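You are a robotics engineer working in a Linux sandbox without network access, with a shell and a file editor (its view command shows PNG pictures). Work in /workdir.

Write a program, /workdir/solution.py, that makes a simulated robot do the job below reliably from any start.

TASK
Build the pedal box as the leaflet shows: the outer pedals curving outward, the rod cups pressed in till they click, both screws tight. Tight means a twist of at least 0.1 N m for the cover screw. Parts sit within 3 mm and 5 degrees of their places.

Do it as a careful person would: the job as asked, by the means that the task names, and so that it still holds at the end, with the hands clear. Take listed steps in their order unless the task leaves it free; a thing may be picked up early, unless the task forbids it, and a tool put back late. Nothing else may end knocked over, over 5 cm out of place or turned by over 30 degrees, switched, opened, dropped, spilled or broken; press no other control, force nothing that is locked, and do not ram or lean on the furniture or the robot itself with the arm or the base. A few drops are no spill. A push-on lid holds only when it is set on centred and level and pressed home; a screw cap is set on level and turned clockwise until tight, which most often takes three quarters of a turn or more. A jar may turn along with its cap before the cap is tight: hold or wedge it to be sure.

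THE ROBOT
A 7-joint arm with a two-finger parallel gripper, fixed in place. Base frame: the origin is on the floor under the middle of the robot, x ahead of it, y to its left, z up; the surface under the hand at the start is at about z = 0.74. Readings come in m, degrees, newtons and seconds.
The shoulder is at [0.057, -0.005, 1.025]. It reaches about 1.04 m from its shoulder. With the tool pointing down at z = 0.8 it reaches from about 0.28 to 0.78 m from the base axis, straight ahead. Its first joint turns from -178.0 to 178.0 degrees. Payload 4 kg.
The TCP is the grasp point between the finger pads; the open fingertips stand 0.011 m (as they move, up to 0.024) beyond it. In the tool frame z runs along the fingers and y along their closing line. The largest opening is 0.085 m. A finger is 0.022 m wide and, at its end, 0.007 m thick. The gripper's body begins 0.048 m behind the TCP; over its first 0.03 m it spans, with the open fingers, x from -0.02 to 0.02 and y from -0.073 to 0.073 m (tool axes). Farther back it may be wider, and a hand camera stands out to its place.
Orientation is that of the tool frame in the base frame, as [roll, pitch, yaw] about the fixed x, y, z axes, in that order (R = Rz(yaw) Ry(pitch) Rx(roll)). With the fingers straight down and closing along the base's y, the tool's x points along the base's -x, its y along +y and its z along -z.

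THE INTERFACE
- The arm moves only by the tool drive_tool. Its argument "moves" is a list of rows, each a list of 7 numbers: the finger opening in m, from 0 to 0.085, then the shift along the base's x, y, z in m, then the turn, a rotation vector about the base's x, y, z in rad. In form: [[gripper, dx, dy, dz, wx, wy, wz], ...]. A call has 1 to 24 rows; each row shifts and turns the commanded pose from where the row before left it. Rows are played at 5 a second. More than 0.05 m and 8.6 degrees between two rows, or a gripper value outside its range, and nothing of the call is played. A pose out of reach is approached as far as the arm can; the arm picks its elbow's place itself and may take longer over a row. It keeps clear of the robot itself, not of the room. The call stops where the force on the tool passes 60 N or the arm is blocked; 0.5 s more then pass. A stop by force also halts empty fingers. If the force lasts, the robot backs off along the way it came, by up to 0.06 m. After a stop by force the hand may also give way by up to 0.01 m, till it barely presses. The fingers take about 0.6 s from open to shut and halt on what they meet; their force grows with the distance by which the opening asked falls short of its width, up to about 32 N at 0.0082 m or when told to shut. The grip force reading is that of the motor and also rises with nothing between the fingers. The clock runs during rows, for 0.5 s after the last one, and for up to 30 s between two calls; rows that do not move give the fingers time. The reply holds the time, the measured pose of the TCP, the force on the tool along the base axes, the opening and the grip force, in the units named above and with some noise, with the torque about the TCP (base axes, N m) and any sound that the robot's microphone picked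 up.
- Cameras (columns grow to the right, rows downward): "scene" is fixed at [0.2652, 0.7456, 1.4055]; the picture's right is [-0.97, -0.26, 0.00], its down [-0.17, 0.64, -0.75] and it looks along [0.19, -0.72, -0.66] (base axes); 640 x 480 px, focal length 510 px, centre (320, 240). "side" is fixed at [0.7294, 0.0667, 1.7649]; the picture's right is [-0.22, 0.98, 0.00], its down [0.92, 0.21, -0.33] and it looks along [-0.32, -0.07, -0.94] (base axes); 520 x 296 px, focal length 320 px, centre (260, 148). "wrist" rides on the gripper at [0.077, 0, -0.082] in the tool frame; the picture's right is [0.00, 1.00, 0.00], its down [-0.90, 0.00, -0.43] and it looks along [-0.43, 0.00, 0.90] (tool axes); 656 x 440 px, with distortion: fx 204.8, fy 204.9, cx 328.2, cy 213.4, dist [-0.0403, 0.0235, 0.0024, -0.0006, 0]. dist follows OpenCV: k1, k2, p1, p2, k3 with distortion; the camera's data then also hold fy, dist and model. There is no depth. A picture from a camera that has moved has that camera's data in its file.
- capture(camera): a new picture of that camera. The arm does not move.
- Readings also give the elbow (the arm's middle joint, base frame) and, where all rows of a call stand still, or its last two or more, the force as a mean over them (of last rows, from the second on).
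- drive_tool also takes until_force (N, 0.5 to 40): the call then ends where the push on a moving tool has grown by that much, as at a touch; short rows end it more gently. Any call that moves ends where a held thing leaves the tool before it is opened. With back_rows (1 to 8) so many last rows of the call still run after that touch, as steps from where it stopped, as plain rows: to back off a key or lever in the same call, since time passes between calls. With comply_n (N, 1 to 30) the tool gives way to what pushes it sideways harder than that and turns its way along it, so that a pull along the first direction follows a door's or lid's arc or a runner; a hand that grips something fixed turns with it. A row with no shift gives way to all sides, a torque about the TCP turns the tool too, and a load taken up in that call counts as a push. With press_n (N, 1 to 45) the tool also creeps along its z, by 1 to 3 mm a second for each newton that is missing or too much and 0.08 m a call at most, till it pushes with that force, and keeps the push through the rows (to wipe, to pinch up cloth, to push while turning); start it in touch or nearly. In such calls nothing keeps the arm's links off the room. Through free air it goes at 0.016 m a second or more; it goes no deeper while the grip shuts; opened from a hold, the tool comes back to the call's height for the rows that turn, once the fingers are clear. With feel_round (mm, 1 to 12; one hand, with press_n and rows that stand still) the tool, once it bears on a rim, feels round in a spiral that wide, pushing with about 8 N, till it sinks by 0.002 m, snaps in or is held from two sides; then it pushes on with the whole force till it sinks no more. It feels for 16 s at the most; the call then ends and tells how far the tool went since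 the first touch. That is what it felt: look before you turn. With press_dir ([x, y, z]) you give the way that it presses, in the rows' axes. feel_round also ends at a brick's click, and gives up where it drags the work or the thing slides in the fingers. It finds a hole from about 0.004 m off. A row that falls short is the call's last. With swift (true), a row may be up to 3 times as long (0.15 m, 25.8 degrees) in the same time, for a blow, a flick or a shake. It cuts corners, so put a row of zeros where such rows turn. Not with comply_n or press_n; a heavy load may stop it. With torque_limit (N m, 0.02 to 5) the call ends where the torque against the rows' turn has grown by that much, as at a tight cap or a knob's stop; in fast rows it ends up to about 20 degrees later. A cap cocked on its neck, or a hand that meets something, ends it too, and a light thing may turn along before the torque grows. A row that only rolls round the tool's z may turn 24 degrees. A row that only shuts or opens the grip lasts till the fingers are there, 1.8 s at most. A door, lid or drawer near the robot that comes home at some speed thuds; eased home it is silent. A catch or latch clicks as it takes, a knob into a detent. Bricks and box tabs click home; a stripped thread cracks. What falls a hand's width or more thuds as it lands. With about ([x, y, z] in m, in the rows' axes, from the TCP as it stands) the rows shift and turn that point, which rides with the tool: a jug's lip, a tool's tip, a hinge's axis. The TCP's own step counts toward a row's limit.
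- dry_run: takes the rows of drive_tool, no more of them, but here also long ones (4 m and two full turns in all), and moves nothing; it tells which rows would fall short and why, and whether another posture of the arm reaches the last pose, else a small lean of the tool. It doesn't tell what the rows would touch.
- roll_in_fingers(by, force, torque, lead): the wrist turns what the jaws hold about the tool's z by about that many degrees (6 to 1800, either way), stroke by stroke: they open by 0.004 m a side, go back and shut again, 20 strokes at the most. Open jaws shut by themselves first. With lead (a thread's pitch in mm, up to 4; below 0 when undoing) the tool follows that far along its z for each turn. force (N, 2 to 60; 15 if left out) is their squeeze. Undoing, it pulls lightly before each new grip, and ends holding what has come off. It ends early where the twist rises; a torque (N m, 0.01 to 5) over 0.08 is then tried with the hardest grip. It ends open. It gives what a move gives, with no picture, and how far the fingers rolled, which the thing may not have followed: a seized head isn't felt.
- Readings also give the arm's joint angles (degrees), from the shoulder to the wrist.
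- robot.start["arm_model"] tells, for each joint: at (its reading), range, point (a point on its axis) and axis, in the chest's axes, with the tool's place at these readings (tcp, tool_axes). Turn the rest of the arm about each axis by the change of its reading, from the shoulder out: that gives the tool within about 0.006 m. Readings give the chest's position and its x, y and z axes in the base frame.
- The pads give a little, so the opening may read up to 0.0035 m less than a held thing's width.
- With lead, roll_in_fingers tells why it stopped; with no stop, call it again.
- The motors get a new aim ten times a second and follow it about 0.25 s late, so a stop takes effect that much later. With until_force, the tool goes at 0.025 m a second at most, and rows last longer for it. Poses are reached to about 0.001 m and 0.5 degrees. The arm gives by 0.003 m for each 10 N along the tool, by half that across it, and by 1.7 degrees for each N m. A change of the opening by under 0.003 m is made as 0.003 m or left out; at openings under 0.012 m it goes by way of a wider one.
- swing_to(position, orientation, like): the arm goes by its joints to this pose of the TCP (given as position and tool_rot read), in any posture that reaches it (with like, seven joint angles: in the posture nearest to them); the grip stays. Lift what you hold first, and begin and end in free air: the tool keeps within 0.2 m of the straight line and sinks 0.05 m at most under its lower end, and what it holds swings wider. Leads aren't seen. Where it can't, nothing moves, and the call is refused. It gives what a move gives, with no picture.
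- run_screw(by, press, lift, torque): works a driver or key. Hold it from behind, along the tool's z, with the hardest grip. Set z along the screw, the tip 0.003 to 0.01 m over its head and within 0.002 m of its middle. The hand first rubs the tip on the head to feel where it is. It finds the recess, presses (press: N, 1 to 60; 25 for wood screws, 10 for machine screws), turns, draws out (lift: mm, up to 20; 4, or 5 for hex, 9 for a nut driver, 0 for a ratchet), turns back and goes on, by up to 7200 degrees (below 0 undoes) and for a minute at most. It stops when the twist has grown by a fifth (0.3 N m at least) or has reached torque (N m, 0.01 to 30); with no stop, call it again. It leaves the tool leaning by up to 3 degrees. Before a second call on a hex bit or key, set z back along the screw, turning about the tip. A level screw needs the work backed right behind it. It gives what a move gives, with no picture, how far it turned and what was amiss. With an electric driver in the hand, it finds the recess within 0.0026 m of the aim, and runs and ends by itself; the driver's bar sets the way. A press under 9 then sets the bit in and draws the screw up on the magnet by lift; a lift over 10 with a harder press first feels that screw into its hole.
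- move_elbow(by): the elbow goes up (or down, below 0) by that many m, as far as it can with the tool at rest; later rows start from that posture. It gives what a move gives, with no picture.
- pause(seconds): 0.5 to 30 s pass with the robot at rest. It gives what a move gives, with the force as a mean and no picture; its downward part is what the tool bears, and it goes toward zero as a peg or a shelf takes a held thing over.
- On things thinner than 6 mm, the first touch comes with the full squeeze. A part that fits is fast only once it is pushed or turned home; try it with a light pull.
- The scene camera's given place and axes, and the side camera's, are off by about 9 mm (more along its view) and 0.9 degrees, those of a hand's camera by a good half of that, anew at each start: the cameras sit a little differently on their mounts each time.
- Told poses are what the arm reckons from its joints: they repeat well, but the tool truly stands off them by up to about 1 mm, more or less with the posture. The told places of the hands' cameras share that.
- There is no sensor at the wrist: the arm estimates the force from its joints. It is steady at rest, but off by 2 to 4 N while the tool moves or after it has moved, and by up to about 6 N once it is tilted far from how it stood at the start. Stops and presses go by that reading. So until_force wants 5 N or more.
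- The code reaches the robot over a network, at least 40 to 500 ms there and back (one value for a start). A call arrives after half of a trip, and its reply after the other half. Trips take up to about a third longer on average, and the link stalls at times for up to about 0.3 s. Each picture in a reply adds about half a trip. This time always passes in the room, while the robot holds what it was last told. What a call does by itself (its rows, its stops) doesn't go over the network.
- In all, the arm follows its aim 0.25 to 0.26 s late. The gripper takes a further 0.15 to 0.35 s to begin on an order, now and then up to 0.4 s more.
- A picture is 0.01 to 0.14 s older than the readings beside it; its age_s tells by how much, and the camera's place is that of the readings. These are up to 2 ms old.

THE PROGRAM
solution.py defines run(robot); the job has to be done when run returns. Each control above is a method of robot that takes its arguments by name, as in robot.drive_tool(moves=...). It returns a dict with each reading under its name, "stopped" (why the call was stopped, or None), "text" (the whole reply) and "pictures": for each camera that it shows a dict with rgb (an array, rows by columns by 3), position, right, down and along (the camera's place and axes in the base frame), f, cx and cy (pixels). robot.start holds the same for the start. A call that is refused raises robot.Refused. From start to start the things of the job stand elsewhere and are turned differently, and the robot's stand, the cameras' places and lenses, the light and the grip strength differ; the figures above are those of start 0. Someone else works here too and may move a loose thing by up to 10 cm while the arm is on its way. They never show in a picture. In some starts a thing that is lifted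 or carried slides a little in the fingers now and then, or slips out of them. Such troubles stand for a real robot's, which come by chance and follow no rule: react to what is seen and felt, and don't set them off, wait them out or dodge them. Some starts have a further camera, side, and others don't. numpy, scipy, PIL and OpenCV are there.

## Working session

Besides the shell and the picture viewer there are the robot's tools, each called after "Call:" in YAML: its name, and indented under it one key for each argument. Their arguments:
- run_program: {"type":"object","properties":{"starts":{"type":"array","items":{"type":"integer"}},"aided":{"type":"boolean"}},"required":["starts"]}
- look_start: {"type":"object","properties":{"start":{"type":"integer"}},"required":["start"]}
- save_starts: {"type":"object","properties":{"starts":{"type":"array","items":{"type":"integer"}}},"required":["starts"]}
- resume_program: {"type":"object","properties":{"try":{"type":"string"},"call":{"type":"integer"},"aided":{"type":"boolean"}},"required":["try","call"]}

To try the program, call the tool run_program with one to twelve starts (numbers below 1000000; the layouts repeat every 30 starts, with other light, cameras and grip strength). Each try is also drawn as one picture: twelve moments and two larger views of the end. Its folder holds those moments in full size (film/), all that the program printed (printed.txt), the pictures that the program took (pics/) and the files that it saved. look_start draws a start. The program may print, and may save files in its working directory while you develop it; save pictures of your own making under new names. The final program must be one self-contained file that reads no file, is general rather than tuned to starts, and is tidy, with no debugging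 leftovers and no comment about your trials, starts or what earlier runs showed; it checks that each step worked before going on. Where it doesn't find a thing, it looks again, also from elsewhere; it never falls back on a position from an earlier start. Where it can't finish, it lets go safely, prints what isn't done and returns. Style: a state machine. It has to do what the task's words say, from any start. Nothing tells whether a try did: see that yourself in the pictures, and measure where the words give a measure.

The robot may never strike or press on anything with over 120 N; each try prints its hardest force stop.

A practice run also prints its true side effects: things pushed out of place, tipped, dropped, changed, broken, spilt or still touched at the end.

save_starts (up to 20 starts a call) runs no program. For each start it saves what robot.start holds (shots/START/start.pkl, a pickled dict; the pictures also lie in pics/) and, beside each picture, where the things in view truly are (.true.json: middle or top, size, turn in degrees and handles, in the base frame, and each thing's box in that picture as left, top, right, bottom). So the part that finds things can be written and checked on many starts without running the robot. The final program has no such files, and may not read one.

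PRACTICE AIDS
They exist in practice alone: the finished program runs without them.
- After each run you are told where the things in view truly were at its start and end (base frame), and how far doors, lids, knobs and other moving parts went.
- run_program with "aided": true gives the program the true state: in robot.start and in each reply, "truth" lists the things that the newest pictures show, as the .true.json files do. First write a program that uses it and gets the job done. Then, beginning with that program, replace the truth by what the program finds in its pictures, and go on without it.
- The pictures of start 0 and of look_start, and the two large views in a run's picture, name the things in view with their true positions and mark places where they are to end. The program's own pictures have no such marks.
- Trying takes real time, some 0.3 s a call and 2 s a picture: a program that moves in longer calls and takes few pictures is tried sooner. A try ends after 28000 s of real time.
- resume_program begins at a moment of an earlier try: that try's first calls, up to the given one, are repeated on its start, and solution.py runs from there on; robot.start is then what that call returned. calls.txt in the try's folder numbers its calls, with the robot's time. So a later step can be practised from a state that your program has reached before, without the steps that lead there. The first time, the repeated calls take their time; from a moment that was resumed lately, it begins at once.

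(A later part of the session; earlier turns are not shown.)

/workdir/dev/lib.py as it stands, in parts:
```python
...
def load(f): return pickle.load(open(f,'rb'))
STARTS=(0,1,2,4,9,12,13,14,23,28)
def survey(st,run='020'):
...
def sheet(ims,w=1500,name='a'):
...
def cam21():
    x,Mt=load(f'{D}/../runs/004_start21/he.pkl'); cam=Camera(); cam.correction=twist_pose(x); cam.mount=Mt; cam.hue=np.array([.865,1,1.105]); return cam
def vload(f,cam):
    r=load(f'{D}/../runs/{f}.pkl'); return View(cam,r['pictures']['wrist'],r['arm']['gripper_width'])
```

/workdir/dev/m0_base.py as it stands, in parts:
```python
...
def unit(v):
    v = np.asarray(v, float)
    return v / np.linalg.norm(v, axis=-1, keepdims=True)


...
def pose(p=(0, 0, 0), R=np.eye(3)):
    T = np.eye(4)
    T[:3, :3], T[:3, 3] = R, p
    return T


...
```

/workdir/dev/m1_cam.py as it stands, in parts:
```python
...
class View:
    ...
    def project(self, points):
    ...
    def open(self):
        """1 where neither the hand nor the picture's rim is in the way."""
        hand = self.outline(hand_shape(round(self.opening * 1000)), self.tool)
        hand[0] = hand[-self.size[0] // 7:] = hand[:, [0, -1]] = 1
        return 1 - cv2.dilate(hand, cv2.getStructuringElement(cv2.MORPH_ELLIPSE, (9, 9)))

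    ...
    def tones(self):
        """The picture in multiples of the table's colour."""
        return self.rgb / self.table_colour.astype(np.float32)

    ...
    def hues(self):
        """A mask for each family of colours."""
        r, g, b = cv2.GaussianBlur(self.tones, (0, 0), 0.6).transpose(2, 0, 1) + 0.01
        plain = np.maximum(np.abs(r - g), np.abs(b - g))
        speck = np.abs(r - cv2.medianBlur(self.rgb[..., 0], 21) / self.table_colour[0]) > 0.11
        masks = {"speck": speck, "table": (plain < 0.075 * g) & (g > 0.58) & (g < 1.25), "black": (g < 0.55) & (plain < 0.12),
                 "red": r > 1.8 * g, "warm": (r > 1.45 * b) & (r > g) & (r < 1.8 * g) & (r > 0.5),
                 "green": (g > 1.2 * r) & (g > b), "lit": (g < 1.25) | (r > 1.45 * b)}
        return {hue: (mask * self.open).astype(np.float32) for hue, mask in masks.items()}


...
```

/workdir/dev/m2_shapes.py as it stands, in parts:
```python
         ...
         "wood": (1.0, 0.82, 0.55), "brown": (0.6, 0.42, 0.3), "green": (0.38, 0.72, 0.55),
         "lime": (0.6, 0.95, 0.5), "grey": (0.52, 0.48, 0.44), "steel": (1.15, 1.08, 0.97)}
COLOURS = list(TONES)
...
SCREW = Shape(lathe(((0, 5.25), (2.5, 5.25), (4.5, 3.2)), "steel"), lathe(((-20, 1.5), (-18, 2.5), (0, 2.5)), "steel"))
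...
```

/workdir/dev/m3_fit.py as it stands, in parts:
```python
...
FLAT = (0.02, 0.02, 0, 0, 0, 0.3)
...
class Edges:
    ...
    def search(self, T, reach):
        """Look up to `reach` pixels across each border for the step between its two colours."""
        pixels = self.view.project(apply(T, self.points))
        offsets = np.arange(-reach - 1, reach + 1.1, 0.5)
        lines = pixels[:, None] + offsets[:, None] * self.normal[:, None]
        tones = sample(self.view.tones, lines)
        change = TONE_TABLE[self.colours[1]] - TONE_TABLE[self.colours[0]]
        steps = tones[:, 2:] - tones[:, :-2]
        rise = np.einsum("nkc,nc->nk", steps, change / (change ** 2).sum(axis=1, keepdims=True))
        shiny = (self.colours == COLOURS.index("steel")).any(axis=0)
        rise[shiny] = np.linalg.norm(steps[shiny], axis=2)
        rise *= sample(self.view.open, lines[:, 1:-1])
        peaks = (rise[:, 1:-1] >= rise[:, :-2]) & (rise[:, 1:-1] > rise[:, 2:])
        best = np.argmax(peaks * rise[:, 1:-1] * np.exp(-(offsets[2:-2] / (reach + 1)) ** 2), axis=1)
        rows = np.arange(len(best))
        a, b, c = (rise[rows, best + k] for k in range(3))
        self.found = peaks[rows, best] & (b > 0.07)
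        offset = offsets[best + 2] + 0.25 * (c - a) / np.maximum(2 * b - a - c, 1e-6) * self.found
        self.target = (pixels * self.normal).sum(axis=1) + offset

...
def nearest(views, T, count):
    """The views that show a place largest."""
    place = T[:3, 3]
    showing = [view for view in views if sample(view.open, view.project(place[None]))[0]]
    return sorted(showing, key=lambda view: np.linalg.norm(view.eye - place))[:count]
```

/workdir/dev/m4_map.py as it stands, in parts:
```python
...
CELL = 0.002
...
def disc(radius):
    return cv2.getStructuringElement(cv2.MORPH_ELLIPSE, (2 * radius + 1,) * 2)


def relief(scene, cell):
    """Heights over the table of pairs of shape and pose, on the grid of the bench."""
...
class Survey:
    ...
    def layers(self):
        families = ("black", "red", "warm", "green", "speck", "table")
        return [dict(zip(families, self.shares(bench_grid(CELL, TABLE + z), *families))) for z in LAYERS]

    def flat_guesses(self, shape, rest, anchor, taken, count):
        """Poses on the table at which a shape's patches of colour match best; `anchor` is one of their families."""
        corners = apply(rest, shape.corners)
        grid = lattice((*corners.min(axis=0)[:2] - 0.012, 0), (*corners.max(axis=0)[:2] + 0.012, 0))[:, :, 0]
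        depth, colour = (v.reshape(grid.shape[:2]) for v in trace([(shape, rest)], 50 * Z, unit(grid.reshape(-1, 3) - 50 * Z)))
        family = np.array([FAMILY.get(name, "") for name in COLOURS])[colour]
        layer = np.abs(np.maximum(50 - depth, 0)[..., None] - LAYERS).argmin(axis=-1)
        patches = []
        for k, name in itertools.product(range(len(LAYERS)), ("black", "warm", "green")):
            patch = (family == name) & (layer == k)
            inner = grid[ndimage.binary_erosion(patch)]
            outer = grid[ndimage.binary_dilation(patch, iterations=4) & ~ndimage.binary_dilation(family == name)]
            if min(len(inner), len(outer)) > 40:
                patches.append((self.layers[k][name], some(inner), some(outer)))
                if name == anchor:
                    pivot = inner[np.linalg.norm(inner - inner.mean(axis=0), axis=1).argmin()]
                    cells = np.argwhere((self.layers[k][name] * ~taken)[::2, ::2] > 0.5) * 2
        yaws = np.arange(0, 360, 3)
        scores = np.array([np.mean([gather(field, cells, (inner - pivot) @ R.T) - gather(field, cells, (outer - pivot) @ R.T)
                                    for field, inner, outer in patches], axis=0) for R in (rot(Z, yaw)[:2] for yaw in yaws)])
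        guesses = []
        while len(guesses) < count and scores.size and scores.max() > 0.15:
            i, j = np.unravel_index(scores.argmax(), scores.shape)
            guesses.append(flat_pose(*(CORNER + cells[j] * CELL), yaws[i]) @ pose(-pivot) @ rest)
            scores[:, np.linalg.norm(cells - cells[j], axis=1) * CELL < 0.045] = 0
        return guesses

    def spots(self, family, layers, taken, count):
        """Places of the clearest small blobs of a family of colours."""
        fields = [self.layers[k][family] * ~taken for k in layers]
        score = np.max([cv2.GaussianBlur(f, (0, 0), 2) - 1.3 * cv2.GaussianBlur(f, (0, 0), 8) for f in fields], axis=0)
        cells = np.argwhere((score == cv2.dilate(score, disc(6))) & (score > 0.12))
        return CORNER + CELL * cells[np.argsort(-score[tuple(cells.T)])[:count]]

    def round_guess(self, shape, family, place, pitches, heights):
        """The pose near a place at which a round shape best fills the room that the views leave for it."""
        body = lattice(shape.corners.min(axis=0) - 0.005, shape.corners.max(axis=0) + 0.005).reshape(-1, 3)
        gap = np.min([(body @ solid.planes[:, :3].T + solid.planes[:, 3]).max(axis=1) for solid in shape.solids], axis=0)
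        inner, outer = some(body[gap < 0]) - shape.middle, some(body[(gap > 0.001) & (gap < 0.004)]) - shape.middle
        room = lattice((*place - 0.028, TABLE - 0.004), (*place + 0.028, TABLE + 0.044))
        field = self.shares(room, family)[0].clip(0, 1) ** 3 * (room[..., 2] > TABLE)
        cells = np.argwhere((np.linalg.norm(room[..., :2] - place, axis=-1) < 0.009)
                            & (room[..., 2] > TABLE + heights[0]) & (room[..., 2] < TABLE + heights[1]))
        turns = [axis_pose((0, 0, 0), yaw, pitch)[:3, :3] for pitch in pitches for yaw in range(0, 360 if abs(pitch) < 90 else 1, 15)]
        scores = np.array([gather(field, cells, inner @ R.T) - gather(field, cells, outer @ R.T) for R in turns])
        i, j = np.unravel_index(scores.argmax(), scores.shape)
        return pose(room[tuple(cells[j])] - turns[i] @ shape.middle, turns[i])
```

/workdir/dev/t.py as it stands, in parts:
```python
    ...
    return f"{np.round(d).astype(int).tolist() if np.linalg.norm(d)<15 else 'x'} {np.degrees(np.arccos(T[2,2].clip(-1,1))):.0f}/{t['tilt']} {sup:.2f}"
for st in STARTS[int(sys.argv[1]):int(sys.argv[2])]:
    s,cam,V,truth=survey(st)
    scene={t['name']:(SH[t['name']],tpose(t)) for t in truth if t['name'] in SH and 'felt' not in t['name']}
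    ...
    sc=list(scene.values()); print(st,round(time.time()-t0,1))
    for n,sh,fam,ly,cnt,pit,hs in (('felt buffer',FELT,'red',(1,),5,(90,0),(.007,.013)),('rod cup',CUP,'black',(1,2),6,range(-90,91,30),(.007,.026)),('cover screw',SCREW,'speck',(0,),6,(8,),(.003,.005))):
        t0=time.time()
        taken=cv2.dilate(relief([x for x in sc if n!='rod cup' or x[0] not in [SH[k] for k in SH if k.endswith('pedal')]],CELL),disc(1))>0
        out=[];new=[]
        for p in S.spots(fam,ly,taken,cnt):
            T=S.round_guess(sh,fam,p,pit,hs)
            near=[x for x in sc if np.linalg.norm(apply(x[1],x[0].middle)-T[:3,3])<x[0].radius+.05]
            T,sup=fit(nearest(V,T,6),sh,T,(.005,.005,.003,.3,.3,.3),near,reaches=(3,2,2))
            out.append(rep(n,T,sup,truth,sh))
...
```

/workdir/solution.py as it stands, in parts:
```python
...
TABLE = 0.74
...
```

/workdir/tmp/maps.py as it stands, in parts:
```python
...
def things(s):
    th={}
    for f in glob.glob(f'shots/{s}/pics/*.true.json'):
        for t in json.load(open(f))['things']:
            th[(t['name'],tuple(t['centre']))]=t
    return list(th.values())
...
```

```bash
cd /workdir/dev && python - <<'E'
s=open('m4_map.py').read()
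s=s.replace('''    def round_guess(self, shape, family, place, pitches, heights):
        """The pose near a place at which''','''    def round_guesses(self, shape, family, place, pitches, heights):
        """Poses near a place at which''')
a=s.index("        i, j = np.unravel_index(scores.argmax(), scores.shape)\n        return pose(room")
s=s[:a]+'''        guesses = []
        for i in np.argsort(-scores.max(axis=1)):
            if all(T[:3, 2] @ turns[i][:, 2] < 0.75 for T in guesses):
                guesses.append(pose(room[tuple(cells[scores[i].argmax()])] - turns[i] @ shape.middle, turns[i]))
        return guesses[:8]

    def clutter(self, taken):
        """Mask of what stands on the table apart from the `taken` cells and from small things."""
        floor = self.layers[0]
        free = (floor["table"] > 0.3) & (floor["speck"] < 0.5) | taken
        labels, _ = ndimage.label(ndimage.binary_opening(free))
        free = labels == np.bincount(labels[labels > 0]).argmax()
        beyond = np.zeros(free.shape, np.uint8)
        cv2.fillConvexPoly(beyond, cv2.convexHull(np.argwhere(free & ~taken)[:, ::-1]), 1)
        beyond = (np.cumsum(cv2.erode(beyond, disc(2)), axis=0) == 0) & (np.arange(len(free)) * CELL < 0.2)[:, None]
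        labels, _ = ndimage.label(~free & ~beyond)
        large = [max(rows.stop - rows.start, columns.stop - columns.start) * CELL > 0.04 for rows, columns in ndimage.find_objects(labels)]
        return np.r_[False, large][labels], beyond
'''
open('m4_map.py','w').write(s)
s=open('t.py').read()
s=s.replace("    for n,sh,fam","    clut,bey=S.clutter(cv2.dilate(relief(sc,CELL),disc(2))>0); ims.append(np.dstack([clut,bey,relief(sc,CELL)>0]).astype(np.uint8)[::-1,::-1]*255)\n    for n,sh,fam")
s=s.replace("for st in STARTS","ims=[]\nfor st in STARTS")
s=s.replace("disc(1))>0","disc(2))>0\n        taken|=clut|bey")
s=s.replace("T=S.round_guess(sh,fam,p,pit,hs)","Ts=S.round_guesses(sh,fam,p,pit,hs); T=Ts[0]")
s=s.replace("T,sup=fit(nearest(V,T,6),sh,T,(.005,.005,.003,.3,.3,.3),near,reaches=(3,2,2))","T,sup=max((fit(nearest(V,T,6),sh,T,(.005,.005,.003,.3,.3,.3),near,reaches=(3,2,2)) for T in Ts),key=lambda r:r[1])")
s+="sheet(ims,1700)\n"
open('t.py','w').write(s)
E
python t.py 0 10
```

```text
0 1.4
    felt  0.6 [0, 1, 0] 1/0 0.99 | [-1, 0, -1] 5/0 0.88 | [1, 0, -2] 1/0 0.80
    rod c 1.9 [0, 0, -1] 91/90 1.00 | [1, 0, -1] 92/90 0.99 | [0, 0, -1] 92/90 0.98 | x 64/90 0.24 | x 121/90 0.35 | x 122/90 0.27
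    cover 1.0 x 85/82 0.68 | x 84/82 0.80 | [0, 3, 0] 96/82 0.61 | [0, 0, 0] 96/82 0.66 | x 81/82 0.66 | x 87/82 0.43
1 1.6
    felt  1.1 [0, 1, -2] 4/0 0.89 | [1, 0, 0] 1/0 0.87 | [0, 0, 0] 1/0 0.89
    rod c 2.2 [0, 1, -1] 89/90 0.96 | [0, 1, -1] 91/90 0.99 | [0, 1, -1] 90/90 0.99 | x 36/90 0.30 | x 128/90 0.30 | x 84/90 0.26
    cover 1.7 [0, 2, -2] 81/82 0.68 | [1, 0, -2] 92/82 0.70 | x 91/82 0.28 | x 81/82 0.26 | x 88/82 0.26 | x 84/82 0.63
2 1.4
    felt  0.9 [1, 0, -2] 1/0 0.88 | [1, -2, -2] 4/0 0.72 | [0, -1, -4] 83/0 0.67
    rod c 1.7 [1, 1, -2] 178/180 0.90 | [1, -1, -1] 88/90 0.87 | [0, 0, -1] 91/90 0.86 | x 43/90 0.30 | x 88/90 0.28 | x 153/90 0.27
    cover 1.6 [0, 0, 0] 67/82 0.58 | [0, -1, -3] 84/82 0.68 | x 82/82 0.32 | x 89/82 0.45 | x 96/82 0.32 | x 79/82 0.83
4 1.3
    felt  0.7 [0, 0, -1] 3/0 0.98 | [0, 0, -2] 1/0 0.95
    rod c 1.5 [0, 0, 0] 178/180 1.00 | [0, 0, -1] 89/90 0.99 | x 129/180 0.26 | x 94/180 0.28 | x 127/180 0.27 | x 60/180 0.31
    cover 1.8 [-1, 1, 0] 89/82 0.67 | [0, 0, 0] 86/82 0.69 | x 78/82 0.31 | x 85/82 0.57 | x 68/82 0.34 | x 83/82 0.71
9 1.4
    felt  0.7 [0, 0, 0] 1/0 0.91 | [1, -1, -1] 1/0 0.92 | [1, -1, -2] 3/0 0.91
    rod c 2.5 [1, 0, -1] 86/90 0.99 | [0, 0, -1] 91/90 0.99 | [0, -1, -1] 90/90 0.97 | x 107/90 0.21 | x 141/90 0.27 | x 156/90 0.27
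    cover 1.4 [0, 0, -2] 91/81 0.61 | [0, 1, -1] 82/82 0.61 | x 81/82 0.32 | x 99/81 0.48 | x 74/81 0.57 | x 84/82 0.40
12 1.4
    felt  0.6 [1, 1, -1] 2/0 0.96 | [0, 1, -1] 2/0 0.96 | [1, 1, -2] 1/0 0.96
    rod c 1.7 [1, 0, -1] 89/90 0.99 | [1, 1, -1] 91/90 0.99 | [1, 1, 0] 120/119 0.86 | x 151/119 0.29 | x 119/119 0.26 | x 144/119 0.29
    cover 1.4 [1, 1, -2] 86/82 0.74 | [0, -1, -1] 88/81 0.63 | x 79/81 0.28 | x 82/81 0.28 | x 82/82 0.56 | x 78/82 0.53
13 1.4
    felt  1.0 [1, 0, -2] 3/0 0.81 | [0, 0, -2] 5/0 0.81 | [1, -1, -2] 1/0 0.80 | x 98/0 0.16 | x 73/0 0.13
    rod c 2.0 [0, 0, -1] 91/90 0.99 | [0, 0, 0] 86/90 0.99 | [0, 0, -1] 91/90 0.97 | x 89/90 0.28 | x 41/90 0.25 | x 132/90 0.29
    cover 1.1 [2, 0, 0] 80/82 0.75 | [1, 2, -2] 82/82 0.63 | x 81/82 0.71 | x 79/82 0.36 | x 83/82 0.37 | x 89/82 0.39
14 1.4
    felt  0.7 [1, 0, -1] 2/0 0.90 | [0, -1, -1] 1/0 0.88 | [0, -1, 0] 2/0 0.71
    rod c 2.6 [0, -1, -1] 93/90 0.98 | [0, -1, 0] 90/90 0.95 | [0, -1, -2] 89/90 0.91 | x 37/90 0.29 | x 58/90 0.30 | x 128/90 0.24
    cover 1.7 [1, 0, -1] 87/82 0.66 | [0, -2, -2] 88/82 0.64 | x 89/82 0.46 | x 55/82 0.30 | x 88/82 0.60 | x 85/82 0.28
23 1.5
    felt  0.9 [0, 1, -3] 1/0 0.84 | [1, 0, -2] 3/0 0.83 | [1, 1, -3] 6/0 0.79
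    rod c 1.9 [0, 0, -1] 93/90 0.99 | [1, 0, -1] 88/90 0.98 | [0, 0, -1] 129/117 0.84 | x 96/117 0.29 | x 90/117 0.21 | x 29/117 0.25
    cover 1.5 [1, 1, 0] 80/82 0.52 | [1, 1, -2] 79/82 0.67 | x 86/82 0.43 | x 86/82 0.32 | x 92/82 0.69 | x 83/82 0.30
28 1.2
    felt  0.8 [0, 0, -3] 2/0 0.84 | [0, 0, -2] 4/0 0.77 | [0, 0, -2] 7/0 0.79
    rod c 2.0 [0, 0, -1] 89/89 0.97 | [-1, 0, -1] 88/90 0.98 | [0, 0, 0] 91/90 0.93 | x 118/90 0.09 | x 60/90 0.30 | x 14/90 0.36
    cover 1.4 [-1, 1, 0] 81/82 0.69 | [-3, 0, -3] 76/82 0.66 | x 89/82 0.25 | x 83/82 0.39 | x 58/82 0.63 | x 70/82 0.42
```

View /workdir/tmp/a.png

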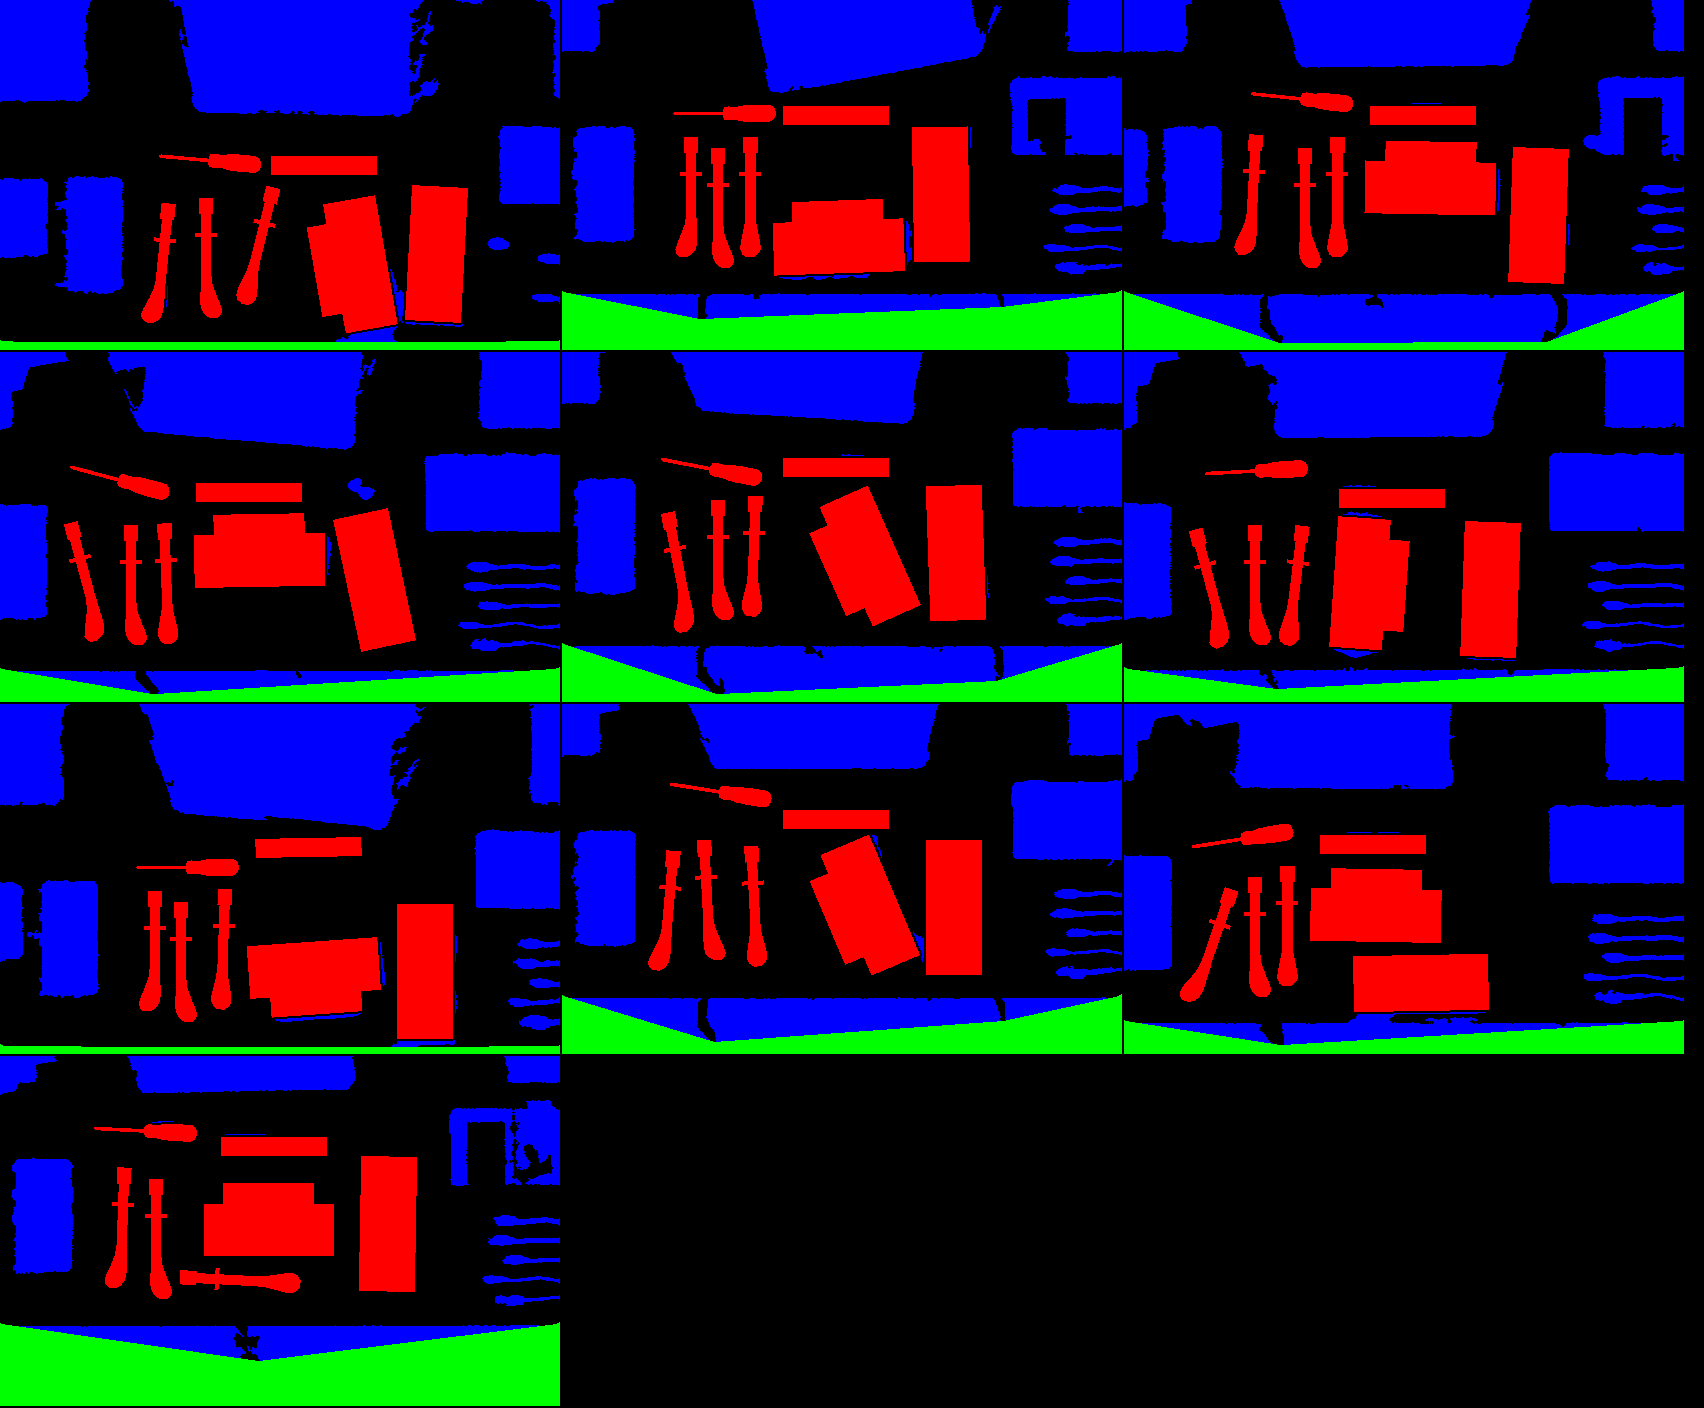

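```bash
cd /workdir/dev && cat > t2.py <<'E'
from lib import *
ims=[]
for st in STARTS:
    s,cam,V,truth=survey(st)
    for t in [t for t in truth if t['name']=='cover screw']:
        T=pose(t['centre'])
        for v in nearest(V,T,5):
            p=v.project(T[:3,3]); ims.append(cv2.resize(cv2.getRectSubPix(v.rgb,(30,30),tuple(p)),None,fx=4,fy=4,interpolation=cv2.INTER_CUBIC)[:,:,::-1])
ims=ims[:90]
cam=cam21()
import json
truth=json.load(open(glob.glob('../shots/21/pics/*scene.true.json')[0])); truth=truth if isinstance(truth,list) else truth['things']
V=[vload(f[8:-4],cam) for f in glob.glob('../runs/004_start21/[ob]*.pkl')]
for t in [t for t in truth if t['name']=='cover screw']:
    T=pose(t['centre'])
    for v in nearest(V,T,4):
        p=v.project(T[:3,3]); ims.append(cv2.resize(cv2.getRectSubPix(v.rgb,(55,55),tuple(p)),None,fx=4,fy=4,interpolation=cv2.INTER_CUBIC)[:,:,::-1])
sheet(ims,1835)
E
python t2.py
```

```text
(no output)
```

View /workdir/tmp/a.png

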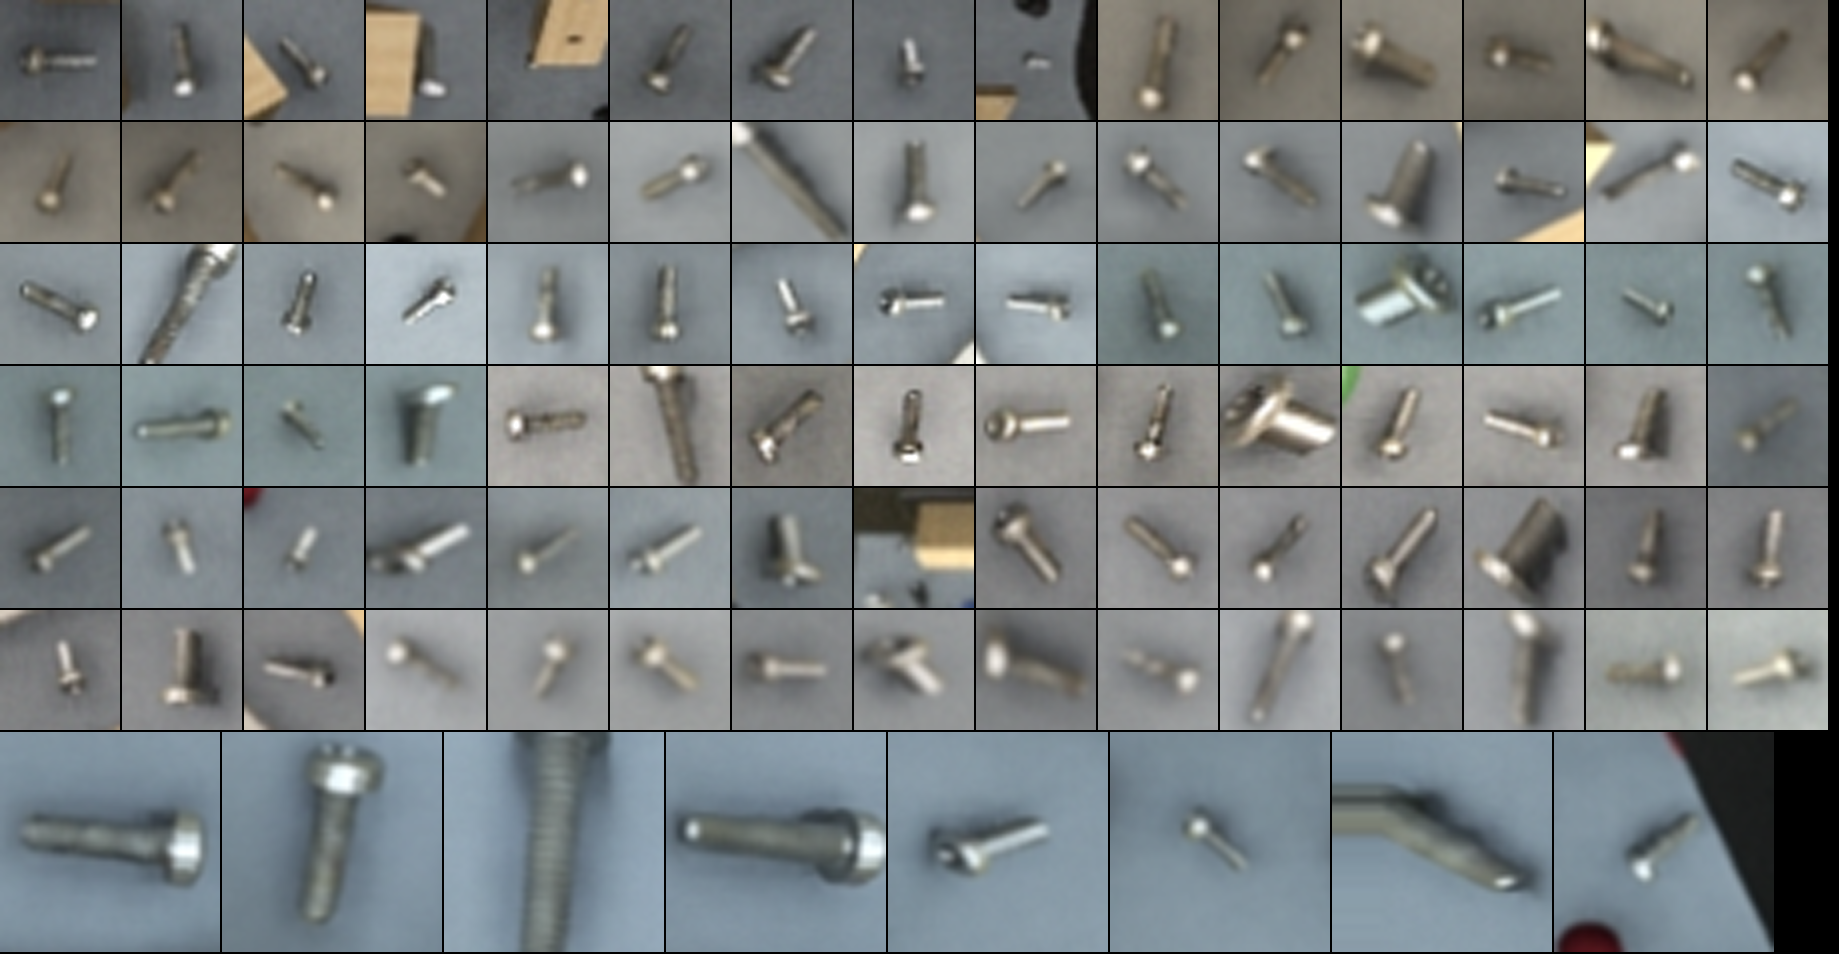

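```bash
cd /workdir/dev && python - <<'E'
s=open('t2.py').read()
s=s.replace("from lib import *","from lib import *\ndef ch(v):\n    t=cv2.GaussianBlur(v.tones,(0,0),.6); c=(t[...,0]-t[...,2])/(t[...,0]+t[...,2]+.1); return cv2.cvtColor((80+c*1500).clip(0,255).astype(np.uint8),cv2.COLOR_GRAY2BGR)")
s=s.replace("getRectSubPix(v.rgb","getRectSubPix(ch(v)")
open('t3.py','w').write(s)
E
python t3.py
```

```text
(no output)
```

View /workdir/tmp/a.png

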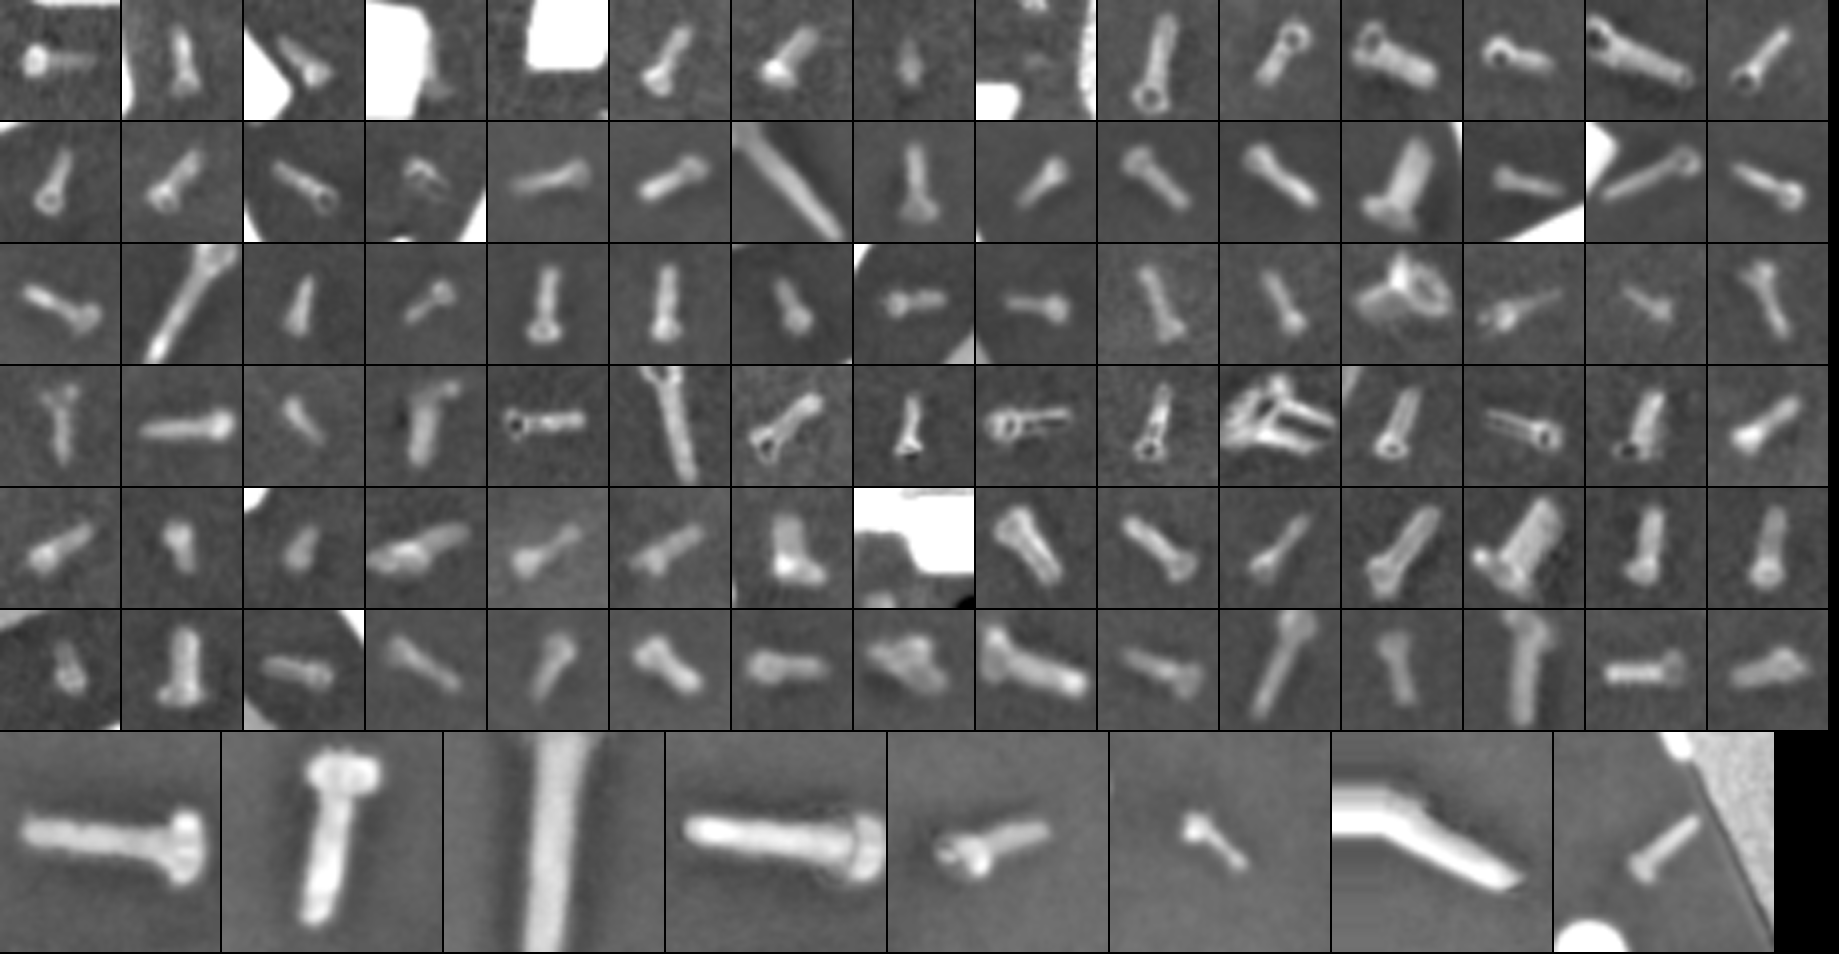

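```bash
cd /workdir/dev && python - <<'E'
s=open('m1_cam.py').read()
a=s.index("        speck = "); b=s.index('"table": (plain')
s=s[:a]+'        masks = {'+s[b:]
s=s.replace('''"green": (g > 1.2 * r) & (g > b), "lit"''','''"green": (g > 1.2 * r) & (g > b), "steel": (r > 1.065 * b) & (g > 0.5) | (g > 1.5),
                 "lit"''')
open('m1_cam.py','w').write(s)
s=open('m2_shapes.py').read()
s=s.replace('"steel": (1.15, 1.08, 0.97)','"steel": (0.91, 0.86, 0.78)')
open('m2_shapes.py','w').write(s)
s=open('m3_fit.py').read()
a=s.index("        steps = tones"); b=s.index("        rise *= sample")
s=s[:a]+'''        change = unit(change - 0.75 * change.mean(axis=1, keepdims=True))
        rise = np.einsum("nkc,nc->nk", tones[:, 2:] - tones[:, :-2], change)
'''+s[b:]
s=s.replace("(b > 0.07)","(b > np.where(np.isin(self.colours, (0, COLOURS.index(\"steel\"))).all(axis=0), 0.014, 0.05))")
open('m3_fit.py','w').write(s)
s=open('m4_map.py').read()
s=s.replace('"speck", "table")','"steel", "table")')
a=s.index("    def clutter")
s=s[:a]+'''    def clutter(self, taken):
        """Masks of what else stands on the table besides the `taken` cells, and of what lies short of its near edge."""
        free = ndimage.binary_opening(self.layers[0]["table"] > 0.3)
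        first = cv2.morphologyEx(free.astype(np.uint8), cv2.MORPH_OPEN, disc(10)).argmax(axis=0)
        _, _, column, row = line = cv2.fitLine(np.c_[np.arange(len(first)), first].astype(np.float32), cv2.DIST_WELSCH, 2, 0.01, 0.001)[:, 0]
        beyond = np.arange(len(free))[:, None] < row + 3 + (np.arange(len(first)) - column) * line[1] / line[0]
        labels, count = ndimage.label(~free & ~beyond & ~taken)
        apart = ndimage.distance_transform_edt(~taken) > 6
        clutter = np.zeros(free.shape, np.uint8)
        for k, window in enumerate(ndimage.find_objects(labels), 1):
            cells = np.argwhere((labels[window] == k) & apart[window]) + (window[0].start, window[1].start)
            if len(cells) > 30 and (np.ptp(cells, axis=0).max() > 18 or cells.min(axis=0)[1] == 0):
                cv2.fillConvexPoly(clutter, cv2.convexHull(cells[:, ::-1]), 1)
        return clutter > 0, beyond
'''
open('m4_map.py','w').write(s)
s=open('t.py').read()
s=s.replace("'speck'","'steel'")
a=s.index("    clut,bey"); b=s.index("    for n,sh,fam")
l=s[a:b]; s=s[:a]+s[b:]
s=s.replace("\n        taken|=clut|bey","\n        if sh is SCREW:\n        "+l+"            taken|=cv2.dilate((clut|bey).astype(np.uint8),disc(2))>0")
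s=s.replace("(.005,.005,.003,.3,.3,.3),near","(.005,.005,.003,.3,.3,.3) if sh is not SCREW else FLAT,near")
s=s.replace("T=Ts[0]","T=Ts[0]\n            if sh is SCREW: Ts=[pose([*T[:2,3],TABLE+.0052],T[:3,:3]) for T in Ts[:4]]")
open('t.py','w').write(s)
E
python t.py 0 10
```

```text
0 1.6
    felt  1.1 [0, 1, -1] 1/0 0.98 | [1, 1, -2] 3/0 0.78 | [0, 0, -2] 6/0 0.86 | x 77/0 0.65 | x 97/0 0.24
    rod c 2.2 [0, 0, -1] 91/90 1.00 | [1, 0, -1] 92/90 0.99 | [0, 0, -1] 92/90 0.99 | x 83/90 0.39 | x 80/90 0.68 | x 131/90 0.19
    cover 0.8 x 82/82 0.13 | x 82/82 0.18 | x 82/82 0.22 | x 82/82 0.30 | x 82/82 0.16 | [0, 0, 0] 82/82 0.81
1 1.5
    felt  1.5 [0, 1, -2] 5/0 0.85 | [1, 0, -1] 1/0 0.93 | [0, 0, 1] 3/0 0.86 | x 73/0 0.47 | x 90/0 0.30
    rod c 2.5 [0, 1, -1] 89/90 0.95 | [0, 1, -1] 91/90 0.99 | [0, 1, -1] 90/90 0.99 | x 85/90 0.08 | x 97/90 0.54 | x 86/90 0.07
    cover 1.0 x 82/82 0.41 | x 82/82 0.49 | x 82/82 0.15 | [0, 1, 0] 82/82 0.82 | [1, 1, 0] 82/82 0.82 | x 82/82 0.36
2 1.4
    felt  1.2 [1, 0, -2] 3/0 0.86 | [1, -2, -2] 5/0 0.72 | [0, -1, -2] 5/0 0.74 | x 64/0 0.42 | x 85/0 0.38
    rod c 2.0 [1, 1, -2] 177/180 0.90 | [1, -1, -1] 88/90 0.86 | [0, 0, -1] 91/90 0.87 | x 159/90 0.52 | x 88/90 0.36 | x 53/90 0.45
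    cover 0.9 x 82/82 0.45 | [0, 1, 0] 82/82 0.69 | [1, 0, 0] 82/82 0.71 | x 82/82 0.20 | x 82/82 0.18 | x 82/82 0.29
4 1.2
    felt  1.2 [0, 0, -1] 3/0 0.97 | [0, 0, -2] 0/0 0.92 | [0, 0, -1] 2/0 0.96 | x 83/0 0.41 | x 85/0 0.46
    rod c 1.6 [0, 0, 0] 178/180 1.00 | [0, 0, -1] 89/90 0.99 | [0, 1, -1] 89/90 0.97 | x 102/90 0.54 | x 97/90 0.20 | x 83/90 0.43
    cover 0.8 x 82/82 0.47 | x 82/82 0.58 | x 82/82 0.65 | x 82/82 0.22 | x 82/82 0.21 | [0, 1, 0] 82/82 0.85
9 1.1
    felt  1.0 [0, 0, 0] 3/0 0.91 | [1, -1, -1] 3/0 0.95 | [1, -1, -2] 4/0 0.85 | x 103/0 0.45 | x 82/0 0.38
    rod c 2.5 [1, 0, -1] 86/90 0.99 | [0, 0, -1] 91/90 0.99 | [0, -1, -1] 90/90 1.00 | x 90/90 0.50 | x 94/90 0.31 | x 10/90 0.43
    cover 0.8 x 82/81 0.47 | x 82/81 0.61 | x 82/82 0.16 | [0, -1, 0] 82/81 0.73 | [0, -1, 0] 82/82 0.81 | x 82/82 0.19
12 1.3
    felt  1.1 [1, 1, -1] 1/0 0.94 | [1, 1, -1] 1/0 0.97 | [1, 1, -2] 1/0 0.96 | x 74/0 0.43 | x 69/0 0.49
    rod c 1.9 [1, 0, -1] 89/90 0.99 | [1, 1, -1] 91/90 0.99 | [1, 1, 0] 120/119 0.88 | x 87/90 0.63 | x 49/90 0.22 | x 122/90 0.29
    cover 0.7 x 82/82 0.62 | x 82/82 0.63 | x 82/82 0.64 | x 82/81 0.19 | x 82/81 0.22 | [1, 0, 0] 82/81 0.83
13 1.3
    felt  1.1 [1, 0, -1] 3/0 0.91 | [0, 0, -1] 9/0 0.79 | [0, -1, -2] 3/0 0.77 | x 96/0 0.55 | x 100/0 0.10
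    rod c 2.2 [0, 0, -1] 91/90 1.00 | [0, -1, -1] 90/90 0.99 | [0, 0, -1] 91/90 0.98 | x 126/90 0.60 | x 60/90 0.22 | x 129/90 0.36
    cover 0.8 x 82/82 0.63 | x 82/82 0.23 | x 82/82 0.13 | [1, -1, 0] 82/82 0.83 | x 82/82 0.27 | [0, -1, 0] 82/82 0.71
14 1.3
    felt  1.1 [1, 0, -1] 3/0 0.90 | [0, -1, -1] 1/0 0.84 | [0, -1, 1] 3/0 0.72 | x 116/0 0.53 | x 80/0 0.36
    rod c 2.5 [0, -1, -1] 93/90 0.97 | [0, -1, 0] 90/90 0.94 | [0, -1, -2] 90/90 0.91 | x 156/90 0.20 | x 81/90 0.50 | x 14/90 0.37
    cover 0.9 x 82/82 0.39 | x 82/82 0.67 | [1, -1, 0] 82/82 0.69 | [0, -1, 0] 82/82 0.83 | x 82/82 0.16 | x 82/82 0.24
23 1.3
    felt  1.2 [0, 1, -3] 3/0 0.77 | [1, 0, -1] 6/0 0.80 | [0, 1, -3] 7/0 0.77 | x 83/0 0.42 | x 84/0 0.39
    rod c 1.7 [0, 0, -1] 92/90 0.99 | [1, 0, -1] 88/90 0.98 | [0, 0, -1] 129/117 0.87 | x 68/90 0.59 | x 66/90 0.19 | x 154/90 0.32
    cover 0.6 x 82/82 0.41 | x 82/82 0.57 | x 82/82 0.59 | x 82/82 0.56 | x 82/82 0.40 | [0, 0, 0] 82/82 0.85
28 1.2
    felt  1.2 [0, 0, -3] 3/0 0.79 | [0, 0, -2] 5/0 0.76 | [0, 0, -2] 8/0 0.74 | x 70/0 0.50 | x 90/0 0.32
    rod c 2.2 [0, 0, -1] 89/89 0.97 | [-1, 0, -1] 88/90 0.98 | [0, 0, 0] 91/90 0.96 | x 95/90 0.14 | x 117/90 0.59 | x 56/90 0.42
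    cover 1.0 x 82/82 0.25 | [-1, 1, 0] 82/82 0.83 | [0, 1, 0] 82/82 0.85 | x 82/82 0.70 | x 82/82 0.50 | x 82/82 0.51
```

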